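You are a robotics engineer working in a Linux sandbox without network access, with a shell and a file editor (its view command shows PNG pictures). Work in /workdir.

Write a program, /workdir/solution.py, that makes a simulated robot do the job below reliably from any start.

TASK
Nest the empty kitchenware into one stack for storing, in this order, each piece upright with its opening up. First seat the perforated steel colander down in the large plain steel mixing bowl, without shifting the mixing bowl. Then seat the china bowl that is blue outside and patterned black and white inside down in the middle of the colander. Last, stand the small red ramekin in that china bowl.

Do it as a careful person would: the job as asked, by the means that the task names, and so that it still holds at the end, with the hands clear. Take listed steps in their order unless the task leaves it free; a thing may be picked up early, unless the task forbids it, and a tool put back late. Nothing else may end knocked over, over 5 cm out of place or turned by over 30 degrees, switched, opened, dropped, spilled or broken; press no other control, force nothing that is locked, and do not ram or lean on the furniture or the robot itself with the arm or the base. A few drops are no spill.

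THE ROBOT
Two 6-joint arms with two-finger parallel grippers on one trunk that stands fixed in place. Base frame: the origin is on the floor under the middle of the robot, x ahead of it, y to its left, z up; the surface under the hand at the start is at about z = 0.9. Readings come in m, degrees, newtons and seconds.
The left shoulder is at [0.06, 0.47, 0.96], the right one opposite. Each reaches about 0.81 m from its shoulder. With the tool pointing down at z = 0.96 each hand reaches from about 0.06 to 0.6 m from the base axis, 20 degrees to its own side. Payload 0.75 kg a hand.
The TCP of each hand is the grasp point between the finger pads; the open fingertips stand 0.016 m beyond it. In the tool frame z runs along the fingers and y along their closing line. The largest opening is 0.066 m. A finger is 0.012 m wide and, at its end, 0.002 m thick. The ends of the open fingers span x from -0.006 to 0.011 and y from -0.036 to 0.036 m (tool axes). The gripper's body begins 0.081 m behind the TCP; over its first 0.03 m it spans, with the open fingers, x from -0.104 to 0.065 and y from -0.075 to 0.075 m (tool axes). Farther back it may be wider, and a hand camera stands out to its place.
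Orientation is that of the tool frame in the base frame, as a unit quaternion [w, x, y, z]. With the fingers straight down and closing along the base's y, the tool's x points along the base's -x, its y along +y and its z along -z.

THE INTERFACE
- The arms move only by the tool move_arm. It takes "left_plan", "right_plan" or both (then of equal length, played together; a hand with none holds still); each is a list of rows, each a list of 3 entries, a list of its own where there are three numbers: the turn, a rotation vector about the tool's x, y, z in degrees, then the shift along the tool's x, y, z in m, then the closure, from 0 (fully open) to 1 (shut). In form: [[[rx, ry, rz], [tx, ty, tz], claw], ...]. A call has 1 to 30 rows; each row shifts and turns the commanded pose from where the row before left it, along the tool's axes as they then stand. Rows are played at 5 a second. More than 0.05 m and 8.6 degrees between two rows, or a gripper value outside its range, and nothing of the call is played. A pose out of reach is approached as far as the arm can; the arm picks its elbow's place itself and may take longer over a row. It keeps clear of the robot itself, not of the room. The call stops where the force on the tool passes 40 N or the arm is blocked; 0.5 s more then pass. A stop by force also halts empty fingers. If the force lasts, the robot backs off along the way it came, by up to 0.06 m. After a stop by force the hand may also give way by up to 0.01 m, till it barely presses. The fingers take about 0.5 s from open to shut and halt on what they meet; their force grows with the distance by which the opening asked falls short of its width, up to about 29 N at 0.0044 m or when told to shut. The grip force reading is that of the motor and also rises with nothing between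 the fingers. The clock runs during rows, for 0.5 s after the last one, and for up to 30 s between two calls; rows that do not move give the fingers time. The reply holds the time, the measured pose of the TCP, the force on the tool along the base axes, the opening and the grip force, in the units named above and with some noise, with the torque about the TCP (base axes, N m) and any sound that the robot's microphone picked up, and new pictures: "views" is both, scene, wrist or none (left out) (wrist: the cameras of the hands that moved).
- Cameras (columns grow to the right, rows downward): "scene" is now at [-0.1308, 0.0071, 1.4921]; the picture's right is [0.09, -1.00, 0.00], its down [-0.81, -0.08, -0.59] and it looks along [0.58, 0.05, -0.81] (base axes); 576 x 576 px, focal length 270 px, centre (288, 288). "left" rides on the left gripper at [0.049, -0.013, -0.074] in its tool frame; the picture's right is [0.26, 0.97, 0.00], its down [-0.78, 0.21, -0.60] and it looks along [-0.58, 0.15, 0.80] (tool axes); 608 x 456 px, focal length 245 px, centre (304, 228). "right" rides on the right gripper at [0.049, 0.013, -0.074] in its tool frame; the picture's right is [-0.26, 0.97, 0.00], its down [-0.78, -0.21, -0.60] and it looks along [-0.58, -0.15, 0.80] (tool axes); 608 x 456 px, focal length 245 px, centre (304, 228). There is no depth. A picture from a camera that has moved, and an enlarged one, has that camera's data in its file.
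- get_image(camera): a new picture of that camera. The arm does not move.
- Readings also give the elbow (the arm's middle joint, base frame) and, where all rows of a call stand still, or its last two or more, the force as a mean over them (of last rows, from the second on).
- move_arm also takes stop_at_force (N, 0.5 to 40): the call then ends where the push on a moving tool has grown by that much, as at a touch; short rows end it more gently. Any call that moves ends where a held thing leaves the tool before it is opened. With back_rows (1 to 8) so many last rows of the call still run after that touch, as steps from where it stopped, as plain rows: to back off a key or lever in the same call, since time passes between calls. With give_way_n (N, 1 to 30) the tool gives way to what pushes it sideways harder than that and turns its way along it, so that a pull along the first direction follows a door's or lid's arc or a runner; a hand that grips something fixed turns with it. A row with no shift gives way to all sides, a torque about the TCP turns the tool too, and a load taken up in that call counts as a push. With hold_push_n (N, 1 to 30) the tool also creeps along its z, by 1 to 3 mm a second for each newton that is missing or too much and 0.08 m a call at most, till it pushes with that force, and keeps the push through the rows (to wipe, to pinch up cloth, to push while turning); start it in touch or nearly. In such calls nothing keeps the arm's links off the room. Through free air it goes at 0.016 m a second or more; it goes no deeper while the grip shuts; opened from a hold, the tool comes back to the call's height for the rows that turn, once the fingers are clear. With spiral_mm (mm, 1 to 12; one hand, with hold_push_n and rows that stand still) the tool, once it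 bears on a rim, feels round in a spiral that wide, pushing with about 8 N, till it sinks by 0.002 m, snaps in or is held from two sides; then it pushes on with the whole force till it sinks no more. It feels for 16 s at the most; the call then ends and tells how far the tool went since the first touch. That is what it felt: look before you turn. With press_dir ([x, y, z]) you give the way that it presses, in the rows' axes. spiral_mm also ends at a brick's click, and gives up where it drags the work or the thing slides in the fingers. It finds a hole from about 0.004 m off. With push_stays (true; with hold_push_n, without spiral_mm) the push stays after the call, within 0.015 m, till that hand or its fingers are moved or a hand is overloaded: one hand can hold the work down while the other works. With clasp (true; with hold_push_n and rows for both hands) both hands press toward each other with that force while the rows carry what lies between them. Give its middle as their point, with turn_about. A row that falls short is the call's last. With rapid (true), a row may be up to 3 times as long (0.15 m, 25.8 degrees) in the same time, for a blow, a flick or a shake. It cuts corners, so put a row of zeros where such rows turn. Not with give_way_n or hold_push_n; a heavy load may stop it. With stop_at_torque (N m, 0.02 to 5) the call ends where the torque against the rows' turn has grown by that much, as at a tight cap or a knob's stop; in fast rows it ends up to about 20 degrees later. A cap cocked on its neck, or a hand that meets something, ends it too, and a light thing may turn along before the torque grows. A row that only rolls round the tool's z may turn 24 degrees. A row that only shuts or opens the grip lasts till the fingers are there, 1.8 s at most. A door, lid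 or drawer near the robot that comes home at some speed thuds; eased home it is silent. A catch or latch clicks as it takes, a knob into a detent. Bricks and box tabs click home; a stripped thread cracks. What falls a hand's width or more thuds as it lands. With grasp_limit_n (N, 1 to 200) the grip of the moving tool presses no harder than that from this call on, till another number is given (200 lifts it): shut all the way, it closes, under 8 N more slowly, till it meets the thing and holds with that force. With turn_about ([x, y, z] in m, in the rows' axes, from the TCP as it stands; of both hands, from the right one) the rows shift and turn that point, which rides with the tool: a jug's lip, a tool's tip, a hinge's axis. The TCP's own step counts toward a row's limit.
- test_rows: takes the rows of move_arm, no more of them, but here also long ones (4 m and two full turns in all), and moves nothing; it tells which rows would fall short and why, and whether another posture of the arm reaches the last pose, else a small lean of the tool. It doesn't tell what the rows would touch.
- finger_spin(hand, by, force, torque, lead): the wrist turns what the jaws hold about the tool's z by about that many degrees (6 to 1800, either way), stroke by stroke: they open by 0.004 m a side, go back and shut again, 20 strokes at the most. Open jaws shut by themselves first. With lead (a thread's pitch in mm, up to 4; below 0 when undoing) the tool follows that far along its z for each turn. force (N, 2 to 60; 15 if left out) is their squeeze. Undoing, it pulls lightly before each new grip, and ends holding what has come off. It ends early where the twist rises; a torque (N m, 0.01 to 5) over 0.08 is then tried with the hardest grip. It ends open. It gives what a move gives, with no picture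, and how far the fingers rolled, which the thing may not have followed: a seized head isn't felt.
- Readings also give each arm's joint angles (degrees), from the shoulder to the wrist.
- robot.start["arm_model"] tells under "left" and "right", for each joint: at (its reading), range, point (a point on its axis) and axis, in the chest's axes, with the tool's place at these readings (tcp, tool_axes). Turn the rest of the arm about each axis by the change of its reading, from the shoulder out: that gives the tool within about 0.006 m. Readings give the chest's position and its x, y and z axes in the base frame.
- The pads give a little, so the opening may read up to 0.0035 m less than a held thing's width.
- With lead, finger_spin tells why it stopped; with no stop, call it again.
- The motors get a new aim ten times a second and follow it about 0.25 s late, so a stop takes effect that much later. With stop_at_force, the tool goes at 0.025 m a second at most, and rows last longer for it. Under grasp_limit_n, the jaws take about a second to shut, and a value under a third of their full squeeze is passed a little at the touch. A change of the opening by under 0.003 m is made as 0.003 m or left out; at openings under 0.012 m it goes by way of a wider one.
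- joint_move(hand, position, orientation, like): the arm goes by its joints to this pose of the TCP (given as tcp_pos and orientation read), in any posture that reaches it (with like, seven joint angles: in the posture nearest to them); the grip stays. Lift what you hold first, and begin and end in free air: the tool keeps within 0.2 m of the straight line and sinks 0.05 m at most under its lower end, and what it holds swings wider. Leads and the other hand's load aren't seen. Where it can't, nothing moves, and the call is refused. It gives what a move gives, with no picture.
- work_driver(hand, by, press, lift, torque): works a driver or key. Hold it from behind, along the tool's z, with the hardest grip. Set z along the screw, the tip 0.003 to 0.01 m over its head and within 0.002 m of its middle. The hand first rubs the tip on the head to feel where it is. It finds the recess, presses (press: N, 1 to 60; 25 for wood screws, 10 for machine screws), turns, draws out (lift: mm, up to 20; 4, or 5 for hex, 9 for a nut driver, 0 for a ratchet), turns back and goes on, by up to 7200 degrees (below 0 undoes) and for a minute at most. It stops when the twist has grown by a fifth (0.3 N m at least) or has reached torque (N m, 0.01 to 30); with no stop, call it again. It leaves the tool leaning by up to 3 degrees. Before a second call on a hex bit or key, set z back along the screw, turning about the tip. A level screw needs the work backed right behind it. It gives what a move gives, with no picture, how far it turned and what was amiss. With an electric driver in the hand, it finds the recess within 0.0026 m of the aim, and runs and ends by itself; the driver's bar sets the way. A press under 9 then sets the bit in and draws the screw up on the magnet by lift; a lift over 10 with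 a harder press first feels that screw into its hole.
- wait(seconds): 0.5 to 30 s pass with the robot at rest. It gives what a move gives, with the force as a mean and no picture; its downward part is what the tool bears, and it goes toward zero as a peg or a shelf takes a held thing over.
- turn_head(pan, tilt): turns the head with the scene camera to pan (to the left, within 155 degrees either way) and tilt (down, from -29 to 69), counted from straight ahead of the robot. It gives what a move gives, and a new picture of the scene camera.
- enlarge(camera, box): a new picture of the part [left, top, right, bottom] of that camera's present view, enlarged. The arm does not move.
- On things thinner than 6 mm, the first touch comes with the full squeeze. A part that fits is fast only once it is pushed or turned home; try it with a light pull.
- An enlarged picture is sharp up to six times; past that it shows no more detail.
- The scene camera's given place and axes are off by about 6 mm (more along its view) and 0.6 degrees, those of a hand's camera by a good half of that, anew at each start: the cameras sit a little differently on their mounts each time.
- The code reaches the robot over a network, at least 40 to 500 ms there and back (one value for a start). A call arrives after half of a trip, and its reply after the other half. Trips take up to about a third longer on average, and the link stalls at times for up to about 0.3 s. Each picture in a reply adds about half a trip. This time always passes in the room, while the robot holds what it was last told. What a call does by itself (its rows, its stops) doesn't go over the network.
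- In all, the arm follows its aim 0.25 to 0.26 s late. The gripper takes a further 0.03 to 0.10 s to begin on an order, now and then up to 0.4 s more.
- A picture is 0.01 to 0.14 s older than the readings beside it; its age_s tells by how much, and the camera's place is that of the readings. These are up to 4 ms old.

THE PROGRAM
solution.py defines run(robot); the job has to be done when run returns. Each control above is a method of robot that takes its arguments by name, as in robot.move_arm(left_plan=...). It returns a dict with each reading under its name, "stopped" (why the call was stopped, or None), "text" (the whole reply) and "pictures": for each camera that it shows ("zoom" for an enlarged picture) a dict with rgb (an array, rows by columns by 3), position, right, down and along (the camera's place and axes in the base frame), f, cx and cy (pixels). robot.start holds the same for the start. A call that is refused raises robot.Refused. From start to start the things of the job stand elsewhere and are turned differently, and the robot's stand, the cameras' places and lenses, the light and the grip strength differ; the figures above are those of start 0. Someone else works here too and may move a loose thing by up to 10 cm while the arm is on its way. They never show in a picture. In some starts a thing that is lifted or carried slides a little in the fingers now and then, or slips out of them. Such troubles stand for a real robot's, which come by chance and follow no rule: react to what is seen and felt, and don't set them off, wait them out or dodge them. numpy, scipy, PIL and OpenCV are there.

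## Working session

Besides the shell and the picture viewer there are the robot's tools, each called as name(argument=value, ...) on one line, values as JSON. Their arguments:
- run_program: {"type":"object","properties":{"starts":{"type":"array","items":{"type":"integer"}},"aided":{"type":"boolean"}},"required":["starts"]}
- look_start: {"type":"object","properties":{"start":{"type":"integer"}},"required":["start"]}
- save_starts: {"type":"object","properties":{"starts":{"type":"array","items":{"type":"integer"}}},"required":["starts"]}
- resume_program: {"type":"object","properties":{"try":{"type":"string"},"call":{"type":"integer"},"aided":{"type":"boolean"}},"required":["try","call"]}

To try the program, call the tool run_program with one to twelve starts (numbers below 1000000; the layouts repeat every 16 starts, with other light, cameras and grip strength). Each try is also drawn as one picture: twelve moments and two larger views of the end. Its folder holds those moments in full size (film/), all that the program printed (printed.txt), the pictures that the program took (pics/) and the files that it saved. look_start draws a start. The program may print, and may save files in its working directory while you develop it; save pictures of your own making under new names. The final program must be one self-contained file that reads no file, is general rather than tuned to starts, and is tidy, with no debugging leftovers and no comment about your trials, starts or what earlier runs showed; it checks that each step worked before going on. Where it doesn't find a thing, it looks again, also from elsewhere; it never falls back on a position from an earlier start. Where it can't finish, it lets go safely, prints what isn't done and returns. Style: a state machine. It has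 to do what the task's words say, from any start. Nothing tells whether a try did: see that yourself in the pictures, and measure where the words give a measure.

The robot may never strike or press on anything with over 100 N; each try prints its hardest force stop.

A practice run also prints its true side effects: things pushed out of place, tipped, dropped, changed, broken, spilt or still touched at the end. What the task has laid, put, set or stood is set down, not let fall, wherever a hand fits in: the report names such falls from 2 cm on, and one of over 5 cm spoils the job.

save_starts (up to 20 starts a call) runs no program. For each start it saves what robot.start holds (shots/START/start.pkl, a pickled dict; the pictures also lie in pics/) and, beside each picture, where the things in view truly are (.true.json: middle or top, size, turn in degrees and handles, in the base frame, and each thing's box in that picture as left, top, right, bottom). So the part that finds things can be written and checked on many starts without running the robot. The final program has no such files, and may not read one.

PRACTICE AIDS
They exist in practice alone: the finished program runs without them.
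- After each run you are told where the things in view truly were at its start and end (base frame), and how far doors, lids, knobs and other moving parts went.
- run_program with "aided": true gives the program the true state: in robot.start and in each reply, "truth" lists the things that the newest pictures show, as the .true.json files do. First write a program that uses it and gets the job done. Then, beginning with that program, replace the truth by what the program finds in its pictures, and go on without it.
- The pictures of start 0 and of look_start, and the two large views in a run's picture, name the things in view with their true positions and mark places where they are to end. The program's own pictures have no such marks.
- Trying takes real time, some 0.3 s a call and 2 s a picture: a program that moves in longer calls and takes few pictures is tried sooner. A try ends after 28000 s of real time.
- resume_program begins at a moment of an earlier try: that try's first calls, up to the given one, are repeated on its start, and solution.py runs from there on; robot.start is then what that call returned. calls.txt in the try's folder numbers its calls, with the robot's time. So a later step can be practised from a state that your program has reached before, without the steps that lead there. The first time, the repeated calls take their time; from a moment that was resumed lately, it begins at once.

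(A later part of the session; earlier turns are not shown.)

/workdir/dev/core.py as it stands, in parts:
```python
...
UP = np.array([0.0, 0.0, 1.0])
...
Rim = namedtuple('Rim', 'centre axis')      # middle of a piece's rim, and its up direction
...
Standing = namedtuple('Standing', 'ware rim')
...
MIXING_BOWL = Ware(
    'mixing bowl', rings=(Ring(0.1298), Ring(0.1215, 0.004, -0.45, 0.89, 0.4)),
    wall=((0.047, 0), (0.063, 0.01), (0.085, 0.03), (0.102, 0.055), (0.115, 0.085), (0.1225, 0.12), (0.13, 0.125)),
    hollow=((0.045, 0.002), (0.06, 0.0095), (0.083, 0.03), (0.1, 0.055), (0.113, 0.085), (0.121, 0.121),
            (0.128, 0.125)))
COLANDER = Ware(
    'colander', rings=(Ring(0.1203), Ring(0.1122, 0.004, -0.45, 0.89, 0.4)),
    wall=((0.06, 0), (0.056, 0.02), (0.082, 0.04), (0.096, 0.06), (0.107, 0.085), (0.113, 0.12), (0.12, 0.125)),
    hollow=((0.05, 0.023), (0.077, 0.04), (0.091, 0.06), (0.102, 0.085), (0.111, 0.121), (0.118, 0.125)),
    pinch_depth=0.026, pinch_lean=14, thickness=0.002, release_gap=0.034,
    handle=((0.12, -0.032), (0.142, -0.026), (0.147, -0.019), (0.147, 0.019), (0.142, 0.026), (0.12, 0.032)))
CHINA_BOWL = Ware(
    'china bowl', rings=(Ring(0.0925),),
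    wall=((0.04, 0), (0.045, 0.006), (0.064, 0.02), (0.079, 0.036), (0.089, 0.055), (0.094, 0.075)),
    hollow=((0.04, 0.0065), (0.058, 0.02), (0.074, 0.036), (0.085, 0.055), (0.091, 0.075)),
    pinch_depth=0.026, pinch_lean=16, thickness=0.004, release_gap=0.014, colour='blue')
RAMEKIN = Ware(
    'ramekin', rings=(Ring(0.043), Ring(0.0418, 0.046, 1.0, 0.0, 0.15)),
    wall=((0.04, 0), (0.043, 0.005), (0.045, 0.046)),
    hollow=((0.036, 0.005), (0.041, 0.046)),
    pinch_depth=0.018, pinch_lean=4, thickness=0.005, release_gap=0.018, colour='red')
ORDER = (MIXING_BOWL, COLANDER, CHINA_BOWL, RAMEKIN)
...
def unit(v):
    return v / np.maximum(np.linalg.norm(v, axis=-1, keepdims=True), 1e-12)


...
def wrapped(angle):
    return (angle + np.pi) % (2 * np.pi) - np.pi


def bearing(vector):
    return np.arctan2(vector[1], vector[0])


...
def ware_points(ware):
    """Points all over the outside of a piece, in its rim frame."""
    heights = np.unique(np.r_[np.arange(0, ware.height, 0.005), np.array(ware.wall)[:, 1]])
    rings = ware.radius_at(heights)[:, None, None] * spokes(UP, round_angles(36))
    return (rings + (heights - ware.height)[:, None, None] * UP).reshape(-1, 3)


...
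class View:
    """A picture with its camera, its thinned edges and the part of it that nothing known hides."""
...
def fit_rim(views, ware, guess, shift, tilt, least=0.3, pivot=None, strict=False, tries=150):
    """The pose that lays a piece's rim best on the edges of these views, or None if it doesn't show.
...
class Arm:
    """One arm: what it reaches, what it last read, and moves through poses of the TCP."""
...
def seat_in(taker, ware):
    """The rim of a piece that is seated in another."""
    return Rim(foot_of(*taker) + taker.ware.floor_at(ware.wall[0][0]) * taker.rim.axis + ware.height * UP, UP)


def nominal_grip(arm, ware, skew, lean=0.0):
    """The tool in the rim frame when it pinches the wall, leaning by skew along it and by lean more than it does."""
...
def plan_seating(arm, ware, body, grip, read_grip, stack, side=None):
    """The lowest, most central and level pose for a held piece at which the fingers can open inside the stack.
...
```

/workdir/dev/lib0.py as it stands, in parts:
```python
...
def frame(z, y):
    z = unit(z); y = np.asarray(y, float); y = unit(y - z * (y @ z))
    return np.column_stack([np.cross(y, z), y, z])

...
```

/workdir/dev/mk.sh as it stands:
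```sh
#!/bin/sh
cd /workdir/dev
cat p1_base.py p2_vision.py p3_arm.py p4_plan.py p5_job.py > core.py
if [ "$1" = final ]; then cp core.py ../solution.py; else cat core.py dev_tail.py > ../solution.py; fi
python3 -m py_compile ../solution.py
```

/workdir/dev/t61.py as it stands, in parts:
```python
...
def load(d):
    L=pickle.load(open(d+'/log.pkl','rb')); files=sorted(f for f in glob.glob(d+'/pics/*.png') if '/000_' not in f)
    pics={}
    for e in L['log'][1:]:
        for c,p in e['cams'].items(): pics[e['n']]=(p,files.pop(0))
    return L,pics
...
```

View /tmp/m.png

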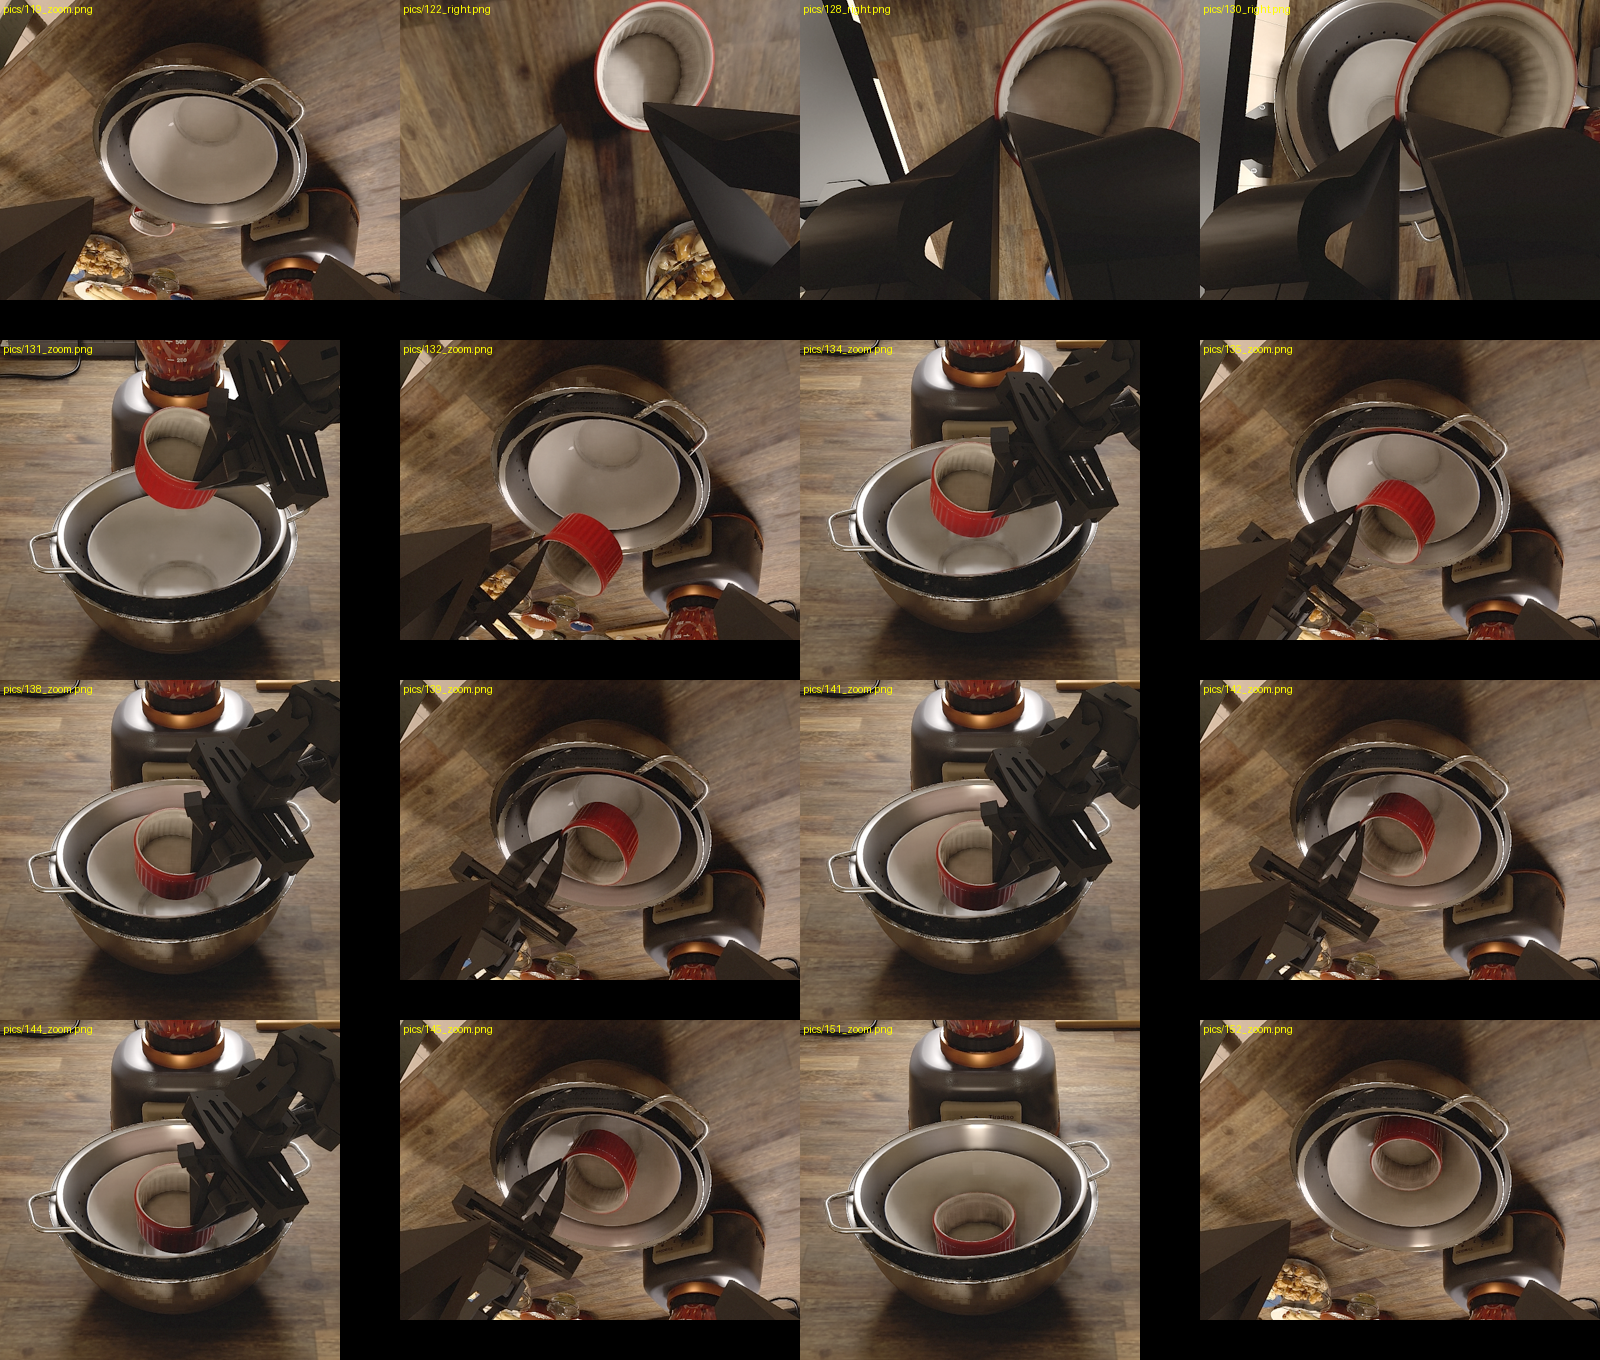

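View /tmp/ends.png

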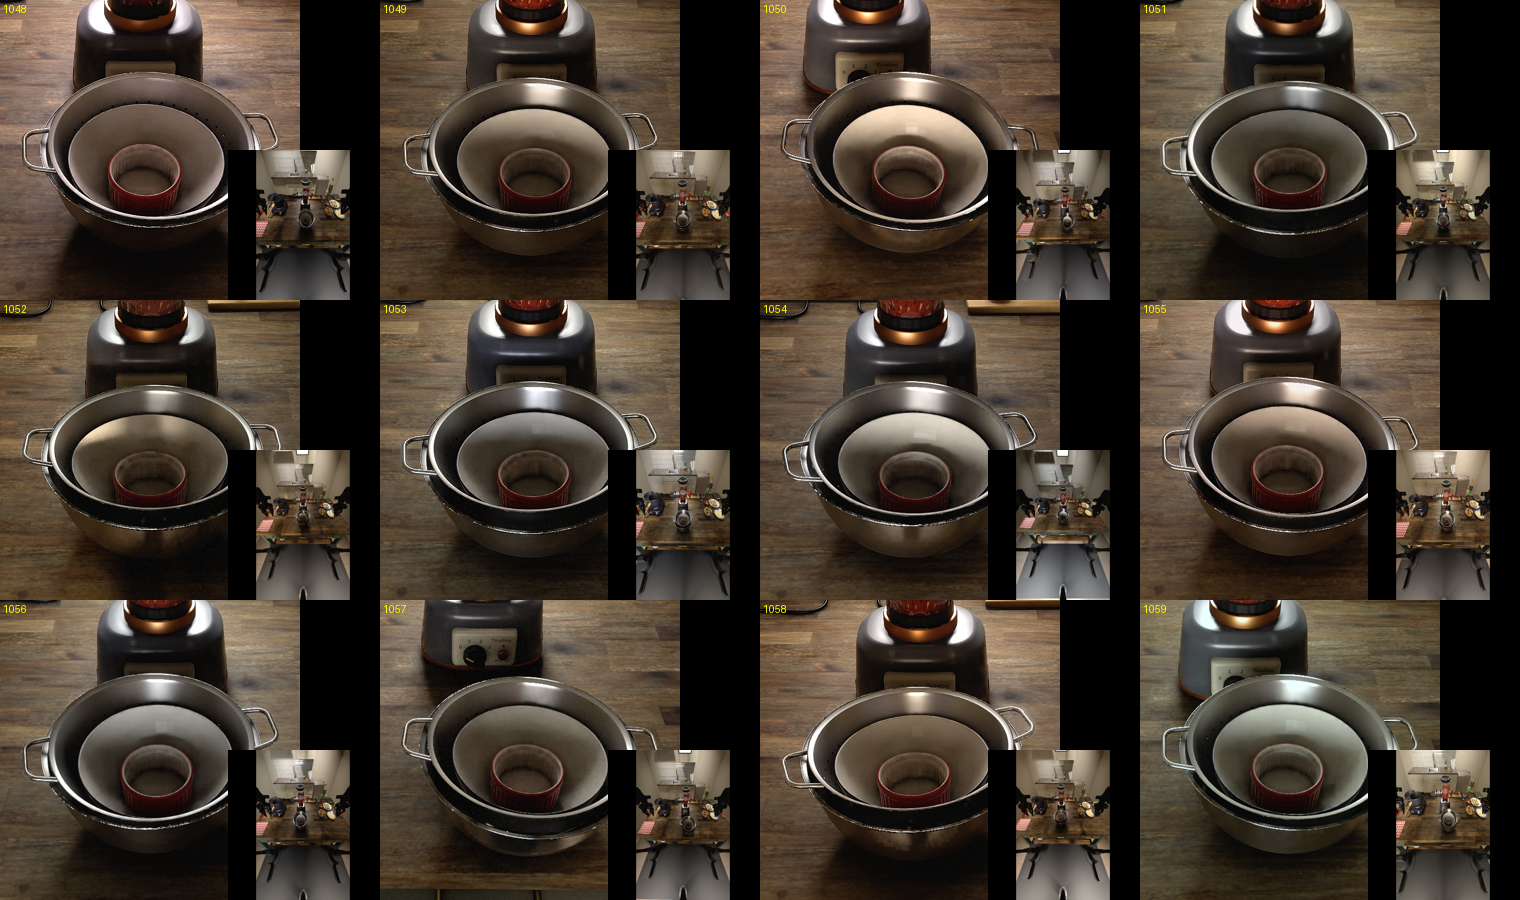

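```bash
cd /workdir/dev && cat dev_tail.py; cat exp_replay.py; cat exp_resume.py; cat mkr.sh; ls ../runs/049_start1058
```

```text
# ======== development wrapper (not part of the final program) ========
import pickle as _pk, time as _time, traceback as _tb, sys as _sys
np.set_printoptions(precision=1, suppress=True, linewidth=200)
_NAMES = {'mixing bowl': 'steel mixing bowl', 'colander': 'colander', 'china bowl': 'serving bowl', 'ramekin': 'ramekin'}
_S = dict(truth={}, log=[], fits=[], clock=0, n=0, job=None, pic=None, score=0, mix=None)

_START0 = {'arm_model': {'left': {'at': [-0.12, -19.28, 0.0, 90.73, 0.08, 108.84, -0.17], 'range': [[-175.0, 175.0], [-104.0, 70.0], [0.0, 0.0], [2.0, 178.0], [-175.0, 175.0], [-105.0, 126.0], [-175.0, 175.0]], 'point': [[0.06, 0.47, -0.048], [0.06, 0.47, 0.0], [0.06, 0.47, 0.0], [0.0172, 0.4699, 0.3028], [0.2068, 0.4703, 0.3664], [0.3016, 0.4705, 0.3982], [0.3011, 0.4704, 0.2935]], 'axis': [[0.0, 0.0, -1.0], [-0.0021, 1.0, 0.0], [0.0, 0.0, 0.0], [-0.0021, 1.0, 0.0], [-0.9481, -0.002, -0.318], [-0.0017, 1.0, -0.0013], [0.0052, 0.0013, 1.0]], 'slides': [False, False, False, False, False, False, False], 'tcp': [0.3006, 0.4703, 0.1985], 'tool_axes': [[-1.0, 0.0005, 0.0044], [0.0005, 1.0, -0.0013], [-0.0044, -0.0013, -1.0]]}, 'right': {'at': [0.03, -19.27, 0.0, 90.76, -0.12, 108.89, 0.08], 'range': [[-175.0, 175.0], [-104.0, 70.0], [0.0, 0.0], [2.0, 178.0], [-175.0, 175.0], [-105.0, 126.0], [-175.0, 175.0]], 'point': [[0.06, -0.47, -0.0481], [0.06, -0.47, 0.0], [0.06, -0.47, 0.0], [0.0172, -0.47, 0.3028], [0.2069, -0.4699, 0.3663], [0.3017, -0.4699, 0.3981], [0.301, -0.4701, 0.2933]], 'axis': [[0.0, 0.0, 1.0], [-0.0006, 1.0, 0.0], [0.0, 0.0, 0.0], [-0.0006, 1.0, 0.0], [0.9483, 0.0006, 0.3174], [0.0001, 1.0, -0.002], [-0.0066, -0.002, -1.0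]], 'slides': [False, False, False, False, False, False, False], 'tcp': [0.3004, -0.4702, 0.1983], 'tool_axes': [[-1.0, 0.0022, 0.0058], [0.0022, 1.0, -0.002], [-0.0058, -0.002, -1.0]]}}}

class _Spy:
    def __init__(s, robot):
        s._r = robot; s.start = robot.start; s.Refused = robot.Refused
        s._note('start', {}, robot.start)
    def _note(s, name, kw, r):
        if r.get('pictures'):
            _S['pic'] = _S['n']
            _S['truth'].update({t['name']: dict(t, n=_S['n']) for t in r.get('truth') or []})
        _S['clock'] = r.get('clock', _S['clock'])
        d = {k: v for k, v in r.items() if k != 'pictures'}
        d.update(call=name, kw=kw, n=_S['n'], cams={c: {k: v for k, v in p.items() if k != 'rgb'} for c, p in (r.get('pictures') or {}).items()})
        _S['log'].append(d)
    def __getattr__(s, name):
        def f(**kw):
            r = getattr(s._r, name)(**kw)
            _S['n'] += 1
            s._note(name, kw, r)
            if name == 'move_arm':
                h = 'left' if 'left_plan' in kw else 'right'
                arm = [a for a in _S['job'].arms if a.hand == h][0]
                snd = [l for l in r['text'].split('\n') if 'sound' in l.lower() or 'thud' in l.lower()]
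                print(f"   #{_S['n']} {h[0]} t={r['clock']} p={np.array(r[h+'_tcp_pos'])*1000} lag={(np.array(r[h+'_tcp_pos'])-arm.aim.p)*1000} F={np.linalg.norm(r[h+'_force']):.0f} gap={r[h+'_finger_gap']*1000:.1f} over={arm.overreach(arm.aim)*1000:.0f}", r['stopped'] or '', *snd)
            return r
        return f

def _true(ware):
    return _S['truth'].get(_NAMES[ware.name])

_view = Camera.view
def _v(self, picture):
    v = _view(self, picture); v.n = _S['pic']; v.cam = self.name
    return v
Camera.view = _v
_judged = judged
def judged(ware, rim, score, strict):
    _S['score'] = score; _S['rim'] = rim
    return _judged(ware, rim, score, strict)
_fit_rim = fit_rim
def fit_rim(views, ware, guess, shift, tilt, **kw):
    f = _fit_rim(views, ware, guess, shift, tilt, **kw)
    t = _true(ware); rim = _S['rim']
    mid = rim.centre - ware.height / 2 * rim.axis
    err = f"err={(mid - t['centre']) * 1000} true={np.array(t['centre'])*1000} tilt {t['tilt']}{'' if t['n'] >= views[0].n else ' OLD'}" if t else f'at {mid*1000}'
    print(f"   #{views[0].n} fit {ware.name[:3]} {''.join(v.cam[0] for v in views)} s={_S['score']:.2f}{'' if f else ' FAIL'} move={(rim.centre - guess.centre) * 1000} axis={np.degrees(rim.axis[:2])} {err}")
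    _S['fits'].append(dict(n=views[0].n, ware=ware.name, guess=tuple(guess), shift=shift, tilt=tilt, kw=kw, rim=tuple(rim), ok=bool(f), support=_S['score'], truth=t, state=_S.get('state'),
        views=[dict(n=v.n, cam=v.cam, eye=v.eye, axes=v.axes, free=np.packbits(v.free > .5)) for v in views]))
    return f

def _wrap(name, fmt):
    g = globals()[name]
    def w(*a, **k):
        r = g(*a, **k)
        s = fmt(r, *a)
        if s: print('     ', name, s)
        return r
    globals()[name] = w
def _g(g): return f"[r {g.p[0]*1000:.0f} d {-(g.p+TIP*g.R[:,2])[2]*1000:.0f} {np.degrees(np.arcsin(-g.R[:2,2])).round()}]"
_wrap('find_handles', lambda r, *a: f'{np.degrees(r[0]):.0f} {r[1]:.2f}')
_wrap('looks_like_steel', lambda r, *a: '' if r else 'NO')
_wrap('speckle', lambda r, *a: f'{r:.3f}')
_wrap('colour_match', lambda r, *a: f'{r[0]:.2f}' if len(r) == 1 else '')
_wrap('plan_pinch', lambda r, *a: f'{r.arm.hand} {np.degrees(bearing(r.outward)):.0f} {_g(r.astride)} gap {r.gap} cost {r.cost*1000:.1f}' if r else '')
def _seat(r, arm, ware, body, grip, rg, stack, side=None):
    if grip is rg: return
    seat = foot_of(ware, seat_in(stack[-1], ware)); goal = foot_of(ware, rim_of(r.frame))
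    now = foot_of(ware, rim_of(chained(arm.pose, inverse(rg))))
    return f'side {np.degrees(wrapped(r.side - bearing(arm.shoulder - seat))):.0f} tip {np.degrees(np.arcsin(r.frame.R[2,0])):.0f} foot {(goal - seat)*1000} now {(now - goal)*1000} grip {_g(grip)} read {_g(rg)}'
_wrap('plan_seating', _seat)

def _state(name):
    g = getattr(Job, name)
    def w(self, *a, **k):
        print(f'== {name} {self.ware.name} t={_S["clock"]}'); _S['state'] = name
        return g(self, *a, **k)
    setattr(Job, name, w)
for _n in 'survey locate locate_stack set_aside sight_stack approach close_in grasp lift carry lower straighten release inspect give_up recover put_back finish'.split():
    if hasattr(Job, _n): _state(_n)

def _preset(job, spy):
    job.head.face(*HEAD_POSES[0])
    def tr(w): return Rim(np.array(_true(w)['centre']) + w.height / 2 * UP, UP)
    seen = fit_rim([job.head.zoom(rim_points(COLANDER, tr(COLANDER)), 0.03)], COLANDER, tr(COLANDER), 0.01, 2.0)
    job.stack = [Standing(MIXING_BOWL, Rim(np.r_[seen.centre[:2], 1.025], UP)), Standing(COLANDER, seen)]
    job.ware, job.rim, job.setbacks = CHINA_BOWL, tr(CHINA_BOWL), 1
    job.survey = job.next_piece

def run(robot):
    spy = _Spy(robot)
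    out = _sys.stdout
    with open('dev.txt', 'w') as fh:
        _sys.stdout = fh
        try:
            if 'arm_model' not in spy.start:
                print('RESUME', list(spy.start))
                spy.start = dict(_START0, **spy.start)
            _S['job'] = Job(spy)
            if spy.start['clock'] > 1: _preset(_S['job'], spy)
            _S['job'].run()
            for w in ORDER:
                t = _true(w)
                if t: print(' END', w.name, t['centre'], 'tilt', t['tilt'], t['foot_top_z'])
        except Exception:
            print(_tb.format_exc()); print(_tb.format_exc()[-600:], file=out)
        finally:
            _sys.stdout = out
            _pk.dump(dict(log=_S['log'], fits=_S['fits']), open('log.pkl', 'wb'))
    print(''.join(l for l in open('dev.txt') if l[0] not in ' =')[-900:])

# ---- replay the logged replies up to call _N of the try _TRY, then go on with the robot
import glob as _glob
from PIL import Image as _Image
class _Replay:
    def __init__(s, robot):
        s._r = robot; s.Refused = robot.Refused; s.k = 0
        d = '/workdir/runs/' + _TRY
        s.log = _pk.load(open(d + '/log.pkl', 'rb'))['log']
        s.files = sorted(f for f in _glob.glob(d + '/pics/*.png') if '/000_' not in f)
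        s.start = dict(s.log[0], pictures={})
    def __getattr__(s, name):
        def f(**kw):
            s.k += 1
            if s.k > _N: return getattr(s._r, name)(**kw)
            d = dict(s.log[s.k]); assert d['call'] == name, (s.k, name, d['call'])
            d['pictures'] = {c: dict(p, rgb=np.asarray(_Image.open(s.files.pop(0)).convert('RGB'))) for c, p in d['cams'].items()}
            return d
        return f
_run0 = run
def run(robot):
    _run0(_Replay(robot))

_PICK = None
def _preset(job, spy):
    arm = job.arms[1]; arm.opening = 0.0
    print('POSE', arm.pose.p.tolist(), turn_vector(arm.pose.R).tolist(), arm.gap)
    job.head.face(*HEAD_POSES[0])
    def tr(w): return Rim(np.array(_true(w)['centre']) + w.height / 2 * UP, UP)
    seen = fit_rim([job.head.zoom(rim_points(COLANDER, tr(COLANDER)), 0.03)], COLANDER, tr(COLANDER), 0.01, 2.0)
    job.stack = [Standing(MIXING_BOWL, Rim(np.r_[seen.centre[:2], 1.025], UP)), Standing(COLANDER, seen)]
    job.ware, job.rim, job.setbacks, job.arm = CHINA_BOWL, Rim(np.array([.331, -.352, .975]), UP), 0, arm
    job.pinch = plan_pinch(arm, CHINA_BOWL, job.rim, None, job.stack)
    job.grip = job.read_grip = job.pinch.grip
    job.witnesses = [job.head]
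    if _PICK is None:
        job.way_up = [arm.pose]; job.survey = job.lift
    else:
        now = arm.pose; arm.pose = Pose(np.array(_PICK[0]), turn(np.array(_PICK[1])))
        job.way_up = [arm.pose] + rise_over(arm, CHINA_BOWL, job.grip, job.stack); arm.pose = now
        arm.aim = job.way_up[-1]
        if _OVER:
            arm.pose = job.way_up[-1]; job.way_over = swing_over(arm, CHINA_BOWL, job.grip, job.seat.centre, job.seating().side, top_of(job.stack)); arm.pose = now
        job.survey = job.check_hold
_OVER = False
#!/bin/sh
cd /workdir/dev
cat p1_base.py p2_vision.py p3_arm.py p4_plan.py p5_job.py > core.py
(cat core.py dev_tail.py; echo "_WINDOW=(0.145,0.195); _EARLY=0; _GIVEUP=4; _CANDS=['$1']"; cat exp_rim.py; [ -n "$1" ] && cat exp_replay.py exp_auto.py) > ../solution.py
python3 -m py_compile ../solution.py
calls.txt
film
film.png
pics
printed.txt
solution.py
```

```bash
cd /workdir/dev && ./mk.sh && echo built
```

```text
built
```

run_program(starts=[1058], aided=true)

```text
start 1058: the program ran to its end; ended at 210 s after 151 calls; force stops 0; side effects: ramekin was let fall 3 cm into its place; picture: runs/050_start1058/film.png
truly, at the start (base frame, m): colander middle [0.46, 0.33, 0.962], turned -90.0 degrees; steel mixing bowl middle [0.45, 0.05, 0.962], turned -90.0 degrees; serving bowl middle [0.371, -0.272, 0.937], turned -124.0 degrees; ramekin middle [0.709, -0.175, 0.923], turned -62.0 degrees; pork rind middle [0.605, -0.425, 0.946], turned -72.0 degrees; pork rind middle [0.631, -0.426, 0.957], turned -104.0 degrees; hot plate knob middle [0.62, 0.537, 0.942], turned to -90.0 degrees (shut -90.0, open 90.0); pork rind middle [0.631, -0.435, 0.939], turned -68.0 degrees; pork rind middle [0.65, -0.479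, 0.95], turned -49.0 degrees; pork rind middle [0.636, -0.38, 0.934], turned -150.0 degrees; pork rind middle [0.654, -0.391, 0.945], turned -147.0 degrees; pork rind middle [0.671, -0.443, 0.958], turned 22.0 degrees; pork rind middle [0.664, -0.458, 0.941], turned -25.0 degrees; pork rind middle [0.654, -0.414, 0.933], turned -166.0 degrees; pork rind middle [0.658, -0.367, 0.948], turned -142.0 degrees; pork rind middle [0.669, -0.43, 0.941], turned 174.0 degrees
truly, at the end (base frame, m): colander middle [0.45, 0.05, 0.974], turned -70.0 degrees; steel mixing bowl middle [0.45, 0.05, 0.962], turned -90.0 degrees; serving bowl middle [0.451, 0.051, 0.971], turned 167.0 degrees; ramekin middle [0.451, 0.05, 0.963], turned 28.0 degrees; pork rind middle [0.631, -0.426, 0.957], turned -104.0 degrees; pork rind middle [0.631, -0.435, 0.939], turned -68.0 degrees; hot plate knob middle [0.62, 0.537, 0.942], turned to -90.0 degrees (shut -90.0, open 90.0); pork rind middle [0.65, -0.479, 0.95], turned -49.0 degrees; pork rind middle [0.654, -0.391, 0.945], turned -147.0 degrees; pork rind middle [0.664, -0.458, 0.941], turned -25.0 degrees; pork rind middle [0.671, -0.443, 0.958], turned 22.0 degrees; pork rind middle [0.669, -0.43, 0.941], turned 174.0 degrees; large glass bowl middle [0.665, -0.425, 0.938], turned -90.0 degrees; pork rind middle [0.684, -0.478, 0.949], turned -23.0 degrees; right table drawer middle [0.499, -0.54, 0.765], slid to 0.0 (shut 0.0, open 0.34); pork rind middle [0.688, -0.404, 0.944], turned 141.0 degrees
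truly, parts that move: hot plate knob turns from -90 (shut) to 90 (open) degrees: -90 at the start, -90 to -90 on the way, -90 at the end; left table drawer slides from 0 (shut) to 340 (open) mm: 0 at the start, 0 to 0 on the way, 0 at the end; blender speed dial turns from -60 (shut) to 60 (open) degrees: -60 at the start, -60 to -60 on the way, -60 at the end; blender pulse button slides from 0 (shut) to 3 (open) mm: -0 at the start, -0 to -0 on the way, -0 at the end; middle table drawer slides from 0 (shut) to 340 (open) mm: 0 at the start, 0 to 0 on the way, 0 at the end; right table drawer slides from 0 (shut) to 340 (open) mm: 0 at the start, 0 to 0 on the way, 0 at the end
china bowl: it is not where it was
ramekin: a move ended early: stopped in row 8 (right hand): the held thing left the tool; the commanded pose is now the measured one
All pieces are nested.
```

```bash
cd /workdir && cp dev/solution_v5.py solution.py; awk '/== locate ramekin/{f=1} f' runs/050_start1058/dev.txt | cut -c1-230
```

```text
== locate ramekin t=122.7
   #93 fit ram s s=0.93 move=[ 9.  2. -4.] axis=[0.3 0.7] err=[ 4.9 -8.3 -4. ] true=[ 709. -175.  923.] tilt 0
      colour_match 1.00
== locate_stack ramekin t=123.8
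   #95 fit col s s=0.77 move=[-0.4 -0.1 -0. ] axis=[3.2 1. ] err=[ 2.3 -5.4 -0.3] true=[450.  50. 974.] tilt 3
      plan_pinch right -156 [r 46 d 16 [34. -0.]] gap 0.046 cost 54.1
== sight_stack ramekin t=125.7
   #96 l t=130.2 p=[ 261.3  253.5 1305.8] lag=[-2.5  2.   0. ] F=9 gap=65.5 over=-25 
   #97 fit col l s=0.75 move=[  5.6  28.3 -17.7] axis=[ 3.8 -2.3] err=[  7.2  26.5 -17.9] true=[450.  50. 974.] tilt 3
   #98 fit col l s=0.79 move=[  5.6  27.7 -20.4] axis=[ 4.4 -2.2] err=[  6.5  25.7 -20.5] true=[450.  50. 974.] tilt 3
== approach ramekin t=130.2
   #99 r t=135.8 p=[ 633.  -216.   997.5] lag=[-0.7 -1.3  2.5] F=9 gap=46.3 over=-35 
== close_in ramekin t=135.8
   #100 fit ram r s=0.95 move=[-1.4 11.   8.5] axis=[ 0.9 -1.3] err=[-2.8  4.8  8.5] true=[ 709. -175.  923.] tilt 0
   #101 r t=137.9 p=[ 661.  -193.3  954.3] lag=[-0.2 -3.3 -1.4] F=29 gap=46.3 over=-13 
   #102 r t=139.1 p=[ 663.9 -190.2  950.9] lag=[-0.8 -4.2 -2. ] F=29 gap=46.3 over=-12 
== grasp ramekin t=139.1
   #103 r t=141.0 p=[ 664.5 -188.7  949.4] lag=[-0.2 -2.7 -3.5] F=7 gap=4.9 over=-12 
== lift ramekin t=141.0
   #104 r t=143.3 p=[ 632.7 -204.9 1006.5] lag=[  69.8   30.4 -124.2] F=15 gap=0.0 over=-19 stopped in row 8 (right hand): the held thing left the tool; the commanded pose is now the measured one
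ramekin: a move ended early: stopped in row 8 (right hand): the held thing left the tool; the commanded pose is now the measured one
== recover ramekin t=143.3
   #105 r t=145.9 p=[ 632.7 -205.2 1006. ] lag=[ 0.  -0.3 -0.5] F=6 gap=17.9 over=-16 
   #106 r t=148.1 p=[ 618.4 -211.2 1023.5] lag=[  4.3   1.9 -23.5] F=32 gap=17.9 over=-17 
   #107 r t=150.0 p=[ 616.1 -211.8 1109.4] lag=[  4.4   2.7 -28.2] F=7 gap=17.9 over=-15 
   #108 r t=153.4 p=[ 304.3 -471.3 1152. ] lag=[ 4.3 -1.3 -8.1] F=16 gap=17.9 over=-43 
   #109 l t=156.2 p=[ 295.9  472.1 1164. ] lag=[-4.1  2.1  3.9] F=6 gap=65.5 over=-43 
== locate ramekin t=156.2
   #111 fit ram s s=0.48 FAIL move=[-19.6  -1.1 -20.7] axis=[3.4 1.2] err=[-240.6  206.5   19.8] true=[ 670. -164.  923.] tilt 0
   #111 fit ram s s=0.43 FAIL move=[-22.9  -1.3 -18.2] axis=[2.9 1.5] err=[-243.7  206.2   22.3] true=[ 670. -164.  923.] tilt 0
   #113 fit ram s s=0.91 move=[ 4.3 -1.6 -3.3] axis=[-0.1  0.6] err=[ 4.3 -7.8 -3.3] true=[ 670. -164.  923.] tilt 0
      colour_match 1.00
== locate_stack ramekin t=158.6
   #115 fit col s s=0.77 move=[ 0. -0. -0.] axis=[3.2 1. ] err=[ 2.3 -5.4 -0.3] true=[450.  50. 974.] tilt 3
      plan_pinch right -154 [r 45 d 17 [25. -0.]] gap 0.046 cost 50.6
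== sight_stack ramekin t=160.6
   #116 l t=165.2 p=[ 259.6  254.8 1306.4] lag=[-4.2  3.3  0.6] F=19 gap=65.5 over=-25 
   #117 fit col l s=0.74 move=[  5.5  28.5 -16.6] axis=[ 3.6 -2.3] err=[  7.2  26.6 -16.8] true=[450.  50. 974.] tilt 3
   #118 fit col l s=0.78 move=[  5.7  27.5 -20.3] axis=[ 4.5 -2.2] err=[  6.5  25.5 -20.4] true=[450.  50. 974.] tilt 3
== approach ramekin t=165.2
   #119 r t=170.5 p=[ 606.4 -203.5  996.7] lag=[ 1.2 -1.4 -3.7] F=17 gap=46.0 over=-21 
== close_in ramekin t=170.5
   #120 fit ram r s=0.78 move=[ 0.2 11.   7.1] axis=[-0.7  2.3] err=[-0.   3.6  7.1] true=[ 670. -164.  923.] tilt 0
   #121 r t=172.6 p=[ 625.3 -179.8  959.1] lag=[ 0.3 -0.6 -2.6] F=29 gap=46.0 over=-5 
   #122 r t=174.0 p=[ 630.6 -178.7  955.9] lag=[1.6 0.2 2.5] F=5 gap=46.0 over=-7 
== grasp ramekin t=174.0
   #123 r t=176.0 p=[ 630.8 -179.   952. ] lag=[ 1.8 -0.1 -1.4] F=13 gap=5.5 over=-7 
== lift ramekin t=176.0
   #124 r t=180.2 p=[ 534.1 -230.3 1105.3] lag=[  5.6   2.1 -27.2] F=10 gap=5.2 over=-17 
   #125 fit ram r s=0.79 move=[ 1.1  9.3 -3.2] axis=[ -8.4 -14.1] err=[-1.8  5.3 10.1] true=[ 576. -202. 1084.] tilt 17
   #125 fit ram r s=0.69 move=[-2.7  8.5 20. ] axis=[-8.5 -8.4] err=[0.1 4.9 3.6] true=[ 576. -202. 1084.] tilt 17
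   #125 fit ram r s=0.46 FAIL move=[ 7.3 11.3 16.8] axis=[10.6 -7.6] err=[ -0.6   5.7 -21.3] true=[ 576. -202. 1084.] tilt 17
== carry ramekin t=180.2
      plan_seating side 20 tip -9 foot [ 0.   0.  22.2] now [ 128.2 -233.4  102.7] grip [r 47 d 14 [  5. -10.]] read [r 47 d 7 [  5. -10.]]
   #126 r t=184.3 p=[ 430.7  -11.3 1130.3] lag=[ 0.4 -2.2 -0.1] F=8 gap=4.9 over=-17 
   #127 fit ram r s=0.92 move=[-3.6 10.9 -6.1] axis=[-20.  -19.2] err=[-7.1  2.7  7.1] true=[ 456.   37. 1121.] tilt 31
   #127 fit ram r s=0.77 move=[-12.    5.3  13.3] axis=[-19.7 -17.9] err=[-2.7  5.1  0.7] true=[ 456.   37. 1121.] tilt 31
   #127 fit ram r s=0.43 FAIL move=[-11.6   5.5  20.4] axis=[-8.7 -2. ] err=[ -0.8  -1.6 -15.9] true=[ 456.   37. 1121.] tilt 31
== lower ramekin t=184.3
   #128 fit ram sl s=0.85 move=[  6.  -10.7  -1. ] axis=[-19.1 -21.4] err=[ 1.  -4.8  0.1] true=[ 456.   37. 1121.] tilt 31
   #128 fit col sl s=0.80 move=[ 0.2  0.1 -0.1] axis=[3.3 1. ] err=[ 2.4 -5.3 -0.4] true=[450.  50. 974.] tilt 3
      plan_seating side 20 tip -11 foot [ 1.2  3.8 23.8] now [ 13.2  -7.1 136.9] grip [r 48 d 13 [ 7. -7.]] read [r 40 d 6 [ 7. -7.]]
   #130 r t=187.6 p=[ 433.8   -1.4 1055.8] lag=[-0.4 -1.1 -7.1] F=30 gap=4.9 over=-14 
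   #131 fit ram sl s=0.86 move=[-1.5 -0.7  0.1] axis=[ -8.6 -18.4] err=[ 1.4 -5.7  0.5] true=[ 446.   50. 1038.] tilt 21
   #131 fit col sl s=0.72 move=[ 0.2  0.1 -0.3] axis=[3.2 0.9] err=[ 2.4 -5.2 -0.5] true=[450.  50. 974.] tilt 3
      plan_seating side 20 tip -12 foot [ 1.2  3.8 25. ] now [-0.7  3.9 51.6] grip [r 47 d 13 [ 6. -8.]] read [r 39 d 6 [ 6. -8.]]
   #133 r t=190.0 p=[ 436.7   -0.4 1031.9] lag=[ 0.3 -0.9 -6.5] F=33 gap=4.9 over=-6 
   #134 fit ram sl s=0.90 move=[ 0.2  0.  -0. ] axis=[ -6.3 -14.1] err=[ 1.3 -5.7  0.8] true=[ 450.   49. 1010.] tilt 16
   #134 fit col sl s=0.76 move=[ 0.2  0.1 -0.4] axis=[3.2 0.9] err=[ 2.4 -5.2 -0.6] true=[450.  50. 974.] tilt 3
      plan_seating side 20 tip -11 foot [ 0.   0.  27.6] now [ 3.5  4.9 20.6] grip [r 47 d 14 [ 7. -7.]] read [r 39 d 6 [ 6. -7.]]
   #136 r t=192.4 p=[ 435.3   -2.7 1022.6] lag=[ 0.1 -0.5 -6.6] F=34 gap=4.9 over=-2 
   #137 fit ram sl s=0.90 move=[ 0.3 -0.3 -0.4] axis=[ -4.8 -11.6] err=[ 2.3 -6.2  0.7] true=[447.  46. 998.] tilt 13
   #137 fit col sl s=0.76 move=[ 0.4  0.  -0.5] axis=[3.2 0.8] err=[ 2.7 -5.2 -0.7] true=[450.  50. 974.] tilt 3
      plan_seating side 20 tip -12 foot [ 1.2  3.8 25.2] now [-0.3 -3.4 10.6] grip [r 47 d 13 [ 7. -7.]] read [r 38 d 6 [ 6. -6.]]
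   #139 r t=194.6 p=[ 436.8    1.6 1018.3] lag=[ 0.2  0.6 -2.1] F=3 gap=4.9 over=-3 
   #140 fit ram sl s=0.89 move=[-0.1  0.2 -0.1] axis=[ -4.5 -12.7] err=[ 2.6 -6.2  0.1] true=[448.  51. 995.] tilt 14
   #140 fit col sl s=0.75 move=[ 0.4  0.1 -0.6] axis=[3.2 0.8] err=[ 2.6 -5.1 -0.9] true=[450.  50. 974.] tilt 3
      plan_seating side 20 tip -12 foot [ 1.2  3.8 25.8] now [0.9 2.1 6.5] grip [r 47 d 13 [ 7. -7.]] read [r 39 d 6 [ 6. -7.]]
   #142 r t=196.7 p=[ 436.5    0.7 1013.1] lag=[ 0.1  1.  -3.6] F=3 gap=4.9 over=-3 
   #143 fit ram sl s=0.88 move=[-0.1 -0.2  0.3] axis=[ -4.1 -12.2] err=[ 1.7 -6.3  0.7] true=[448.  50. 989.] tilt 13
   #143 fit col sl s=0.75 move=[ 0.4  0.1 -0.4] axis=[3.3 0.8] err=[ 2.5 -5.1 -0.7] true=[450.  50. 974.] tilt 3
      plan_seating side 20 tip -12 foot [ 1.2  3.8 25.3] now [-0.2  0.7  1.5] grip [r 47 d 13 [ 6. -7.]] read [r 39 d 6 [ 6. -6.]]
== release ramekin t=196.7
   #145 r t=199.0 p=[ 436.7    0.3 1012.7] lag=[ 0.3  0.6 -4. ] F=6 gap=17.9 over=-3 
   #146 r t=201.2 p=[ 431.7   -8.  1035.9] lag=[  3.8   3.8 -24.1] F=36 gap=17.9 over=0 
   #147 r t=203.1 p=[ 429.4  -10.2 1117.6] lag=[  3.7   4.  -22.7] F=31 gap=17.9 over=-16 
   #148 r t=206.5 p=[ 302.9 -471.7 1154.2] lag=[ 2.9 -1.7 -5.9] F=13 gap=17.9 over=-43 
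== inspect ramekin t=206.5
   #149 fit ram sl s=0.94 move=[ 3.9  1.2 -0.5] axis=[3.  0.9] err=[ 2.  -5.1 -0. ] true=[451.  50. 963.] tilt 3
   #149 fit col sl s=0.75 move=[0.2 0.  0. ] axis=[3.3 1. ] err=[ 2.3 -5.4 -0.3] true=[450.  50. 974.] tilt 3
   #151 l t=209.9 p=[ 296.2  470.1 1164.6] lag=[-3.8  0.1  4.5] F=6 gap=65.5 over=-43 
All pieces are nested.
 END mixing bowl [0.45, 0.05, 0.962] tilt 0 [0.9, 1.025]
 END colander [0.45, 0.05, 0.974] tilt 3 [0.905, 1.043]
 END china bowl [0.451, 0.051, 0.971] tilt 3 [0.927, 1.015]
 END ramekin [0.451, 0.05, 0.963] tilt 3 [0.937, 0.988]
```

```bash
cd /workdir/dev && ls ../shots | sort -n | head -30 | tr '\n' ' '; cat > t76.py <<'EOF'
import pickle,glob,json,numpy as np,core
from core import *
class R: pass
r=R(); r.start=pickle.load(open('../shots/0/start.pkl','rb'))
arms=[Arm(r,h) for h in('left','right')]
def stack_at(x,y,n):
    s=[Standing(MIXING_BOWL,Rim(np.array([x,y,1.025]),UP))]
    for w in ORDER[1:n]: s.append(Standing(w,seat_in(s[-1],w)))
    return s
if __name__=='__main__':
  for n,w in((2,CHINA_BOWL),(3,RAMEKIN)):
    for x,y in((.4,0),(.45,0),(.4,.05),(.5,-.05),(.5,0),(.45,.05),(.5,.05),(.5,.1)):
        st=stack_at(x,y,n); body=ware_points(w); out=[]
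        for skew in(0,9,18,27,36):
            g=nominal_grip(arms[1],w,skew); s=plan_seating(arms[1],w,body,g,g,st)
            out.append(f'{skew}:{s.rise*1000:.0f}/{s.cost*1000:.0f}({np.degrees(wrapped(s.side-bearing(arms[1].shoulder-st[0].rim.centre))):.0f},{np.degrees(np.arcsin(s.frame.R[2,0])):.0f})')
        g=nominal_grip(arms[0],w,0); s=plan_seating(arms[0],w,body,g,g,st)
        print(w.name,x,y,*out,'| left',round(s.rise*1000))
EOF
python3 t76.py
python3 - <<'EOF'
import json,glob
for k in range(16):
    fs=glob.glob(f'/workdir/shots/{k}/**/*scene*.true.json',recursive=True)
    if not fs: continue
    T=json.load(open(fs[0])); T=T if isinstance(T,list) else T.get('things',T)
    d={t['name']:t['centre'][:2] for t in T if 'centre' in t}
    print(k,[d.get(n) for n in('steel mixing bowl','colander','serving bowl','ramekin')])
EOF
```

```text
0 1 2 3 4 5 6 7 8 9 10 11 12 13 14 15 16 17 18 19 china bowl 0.4 0 0:7/9(0,8) 9:7/10(0,8) 18:13/15(0,9) 27:13/16(0,9) 36:19/21(0,10) | left 7
china bowl 0.45 0 0:7/9(0,8) 9:7/10(0,8) 18:13/15(0,9) 27:13/16(-10,9) 36:19/21(-10,10) | left 7
china bowl 0.4 0.05 0:7/9(0,8) 9:7/10(0,8) 18:13/16(0,9) 27:13/17(-10,9) 36:19/22(-10,10) | left 7
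china bowl 0.5 -0.05 0:7/9(0,8) 9:7/10(0,8) 18:13/15(0,9) 27:13/16(-10,9) 36:19/21(-10,10) | left 47
china bowl 0.5 0 0:9/20(0,7) 9:7/13(-20,8) 18:13/17(-20,9) 27:13/18(-20,9) 36:19/22(-30,10) | left 9
china bowl 0.45 0.05 0:18/35(0,5) 9:16/31(-10,6) 18:13/18(-30,9) 27:13/18(-20,9) 36:19/23(-30,10) | left 7
china bowl 0.5 0.05 0:47/94(0,-3) 9:47/94(0,-3) 18:39/81(-20,0) 27:23/47(-40,6) 36:19/24(-40,10) | left 7
china bowl 0.5 0.1 0:77/112(0,-15) 9:77/112(0,-15) 18:78/113(0,-15) 27:79/115(-10,-15) 36:44/97(-40,0) | left 7
ramekin 0.4 0 0:0/0(0,0) 9:0/1(0,0) 18:1/2(-10,0) 27:18/32(-40,12) 36:41/77(-30,12) | left 0
ramekin 0.45 0 0:2/4(0,-3) 9:0/3(-30,0) 18:1/4(-10,0) 27:18/33(-50,12) 36:41/78(-50,12) | left 2
ramekin 0.4 0.05 0:4/7(0,-6) 9:2/5(-20,-3) 18:1/4(-20,0) 27:18/34(-60,12) 36:41/79(-60,12) | left 0
ramekin 0.5 -0.05 0:2/4(0,-3) 9:0/2(-20,0) 18:1/4(-10,0) 27:18/33(-50,12) 36:41/78(-50,12) | left 42
ramekin 0.5 0 0:17/29(0,-12) 9:13/24(-20,-9) 18:3/15(-40,-3) 27:19/39(-60,5) 36:41/80(-60,12) | left 8
ramekin 0.45 0.05 0:17/30(0,-12) 9:21/37(-10,-12) 18:11/24(-40,-6) 27:20/43(-60,2) 36:41/80(-60,12) | left 0
ramekin 0.5 0.05 0:43/77(0,-21) 9:47/86(-10,-21) 18:46/85(-20,-18) 27:26/70(-50,-9) 36:42/84(-40,-9) | left 2
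ramekin 0.5 0.1 0:50/216(0,-24) 9:54/218(-10,-24) 18:59/196(-20,-24) 27:65/155(-30,-24) 36:66/127(-40,-21) | left 0
0 [[0.4, 0.05], [0.41, 0.33], [0.4, -0.253], [0.607, -0.244]]
1 [[0.33, -0.093], [0.41, 0.23], [0.335, -0.44], [0.558, -0.306]]
2 [[0.45, 0.05], [0.46, 0.33], [0.371, -0.272], [0.709, -0.175]]
3 [[0.39, -0.089], [0.41, 0.23], [0.337, -0.354], [0.607, -0.339]]
4 [[0.37, 0.062], [0.424, 0.349], [0.34, -0.226], [0.579, -0.126]]
5 [[0.4, 0.0], [0.41, 0.28], [0.326, -0.28], [0.603, -0.296]]
6 [[0.4, -0.1], [0.41, 0.18], [0.368, -0.43], [0.668, -0.308]]
7 [[0.398, -0.125], [0.46, 0.23], [0.365, -0.418], [0.634, -0.264]]
8 [[0.4, -0.05], [0.41, 0.23], [0.39, -0.369], [0.644, -0.27]]
9 [[0.4, 0.0], [0.41, 0.28], [0.331, -0.352], [0.652, -0.199]]
10 [[0.378, -0.082], [0.41, 0.23], [0.326, -0.382], [0.643, -0.227]]
11 [[0.4, 0.0], [0.41, 0.28], [0.362, -0.327], [0.614, -0.273]]
12 [[0.45, 0.0], [0.46, 0.28], [0.448, -0.295], [0.696, -0.283]]
13 [[0.4, 0.0], [0.41, 0.28], [0.379, -0.328], [0.568, -0.256]]
14 [[0.5, 0.0], [0.51, 0.28], [0.444, -0.284], [0.647, -0.232]]
15 [[0.4, -0.05], [0.41, 0.23], [0.298, -0.351], [0.528, -0.313]]
```

```bash
cd /workdir/dev && cat > t77.py <<'EOF'
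import json,numpy as np,core
from core import *
from PIL import Image
d='../runs/049_start1058/pics/'
def V(n):
    j=json.load(open(d+n+'.json')); j['rgb']=np.asarray(Image.open(d+n+'.png').convert('RGB')); return View(j),j
for n,z in(('131_zoom',1.14),('134_zoom',1.06),('138_zoom',1.04),('141_zoom',1.03),('144_zoom',1.02),('151_zoom',.986)):
    v,j=V(n)
    c=fit_rim([v],COLANDER,Rim(np.array([.45,.05,1.036]),UP),.015,3,tries=400)
    r=fit_rim([v],RAMEKIN,Rim(np.array([.45,.04,z]),unit(np.array([-.1,-.2,1]))),.015,12,tries=1500)
    print(n,'col',c and (c.centre*1000).round(),c and np.degrees(c.axis[:2]).round(),'ram',r and (r.centre*1000).round(),r and np.degrees(r.axis[:2]).round(), r and ((r.centre-.023*r.axis)*1000).round())
for n in('122_right','128_right','130_right'):
    v,j=V(n)
    cam=np.array([[-0.26,0.97,0],[-0.78,-0.21,-0.60],[-0.58,-0.15,0.80]])
    R=v.axes.T@cam; p=v.eye-R@[0.049,0.013,-0.074]
    print(n,p.round(3),R.round(2).tolist())
EOF
python3 t77.py; grep -l "" ../runs/04[1-4]_start10{10,26,42}/printed.txt 2>/dev/null; ls -d ../runs/*_start{2,18,34,210,306,322,1010,1026,1042} 2>/dev/null
```

```text
131_zoom col [ 455.   44. 1038.] [3. 1.] ram [ 450.   24. 1133.] [-16. -17.] [ 456.   31. 1112.]
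134_zoom col [ 453.   43. 1039.] [3. 2.] ram [ 452.   38. 1067.] [-14. -11.] [ 458.   43. 1045.]
138_zoom col [ 460.   45. 1032.] [3. 1.] ram [ 452.   38. 1037.] [-13. -11.] [ 457.   43. 1015.]
141_zoom col [ 454.   44. 1038.] [3. 1.] ram [ 446.   36. 1029.] [-12.  -4.] [ 450.   38. 1006.]
144_zoom col [ 458.   45. 1034.] [3. 1.] ram [ 447.   39. 1023.] [-11.  -3.] [ 452.   40. 1001.]
151_zoom col [ 453.   44. 1039.] [3. 1.] ram [457.  43. 986.] [3. 2.] [456.  42. 963.]
122_right [ 0.558 -0.223  1.002] [[-0.14, 0.99, 0.03], [0.95, 0.12, 0.32], [0.31, 0.07, -0.95]]
128_right [ 0.485 -0.234  1.118] [[-0.15, 0.99, 0.03], [0.95, 0.13, 0.32], [0.31, 0.06, -0.95]]
130_right [0.412 0.01  1.12 ] [[-0.5, 0.85, 0.2], [0.75, 0.3, 0.6], [0.45, 0.44, -0.77]]
../runs/042_start1026/printed.txt
../runs/044_start1042/printed.txt
../runs/005_start2
../runs/006_start2
../runs/008_start18
../runs/009_start34
../runs/010_start2
../runs/011_start2
../runs/016_start1010
../runs/022_start210
../runs/026_start2
../runs/028_start2
../runs/029_start2
../runs/039_start306
../runs/042_start1026
../runs/044_start1042
../runs/046_start322
```

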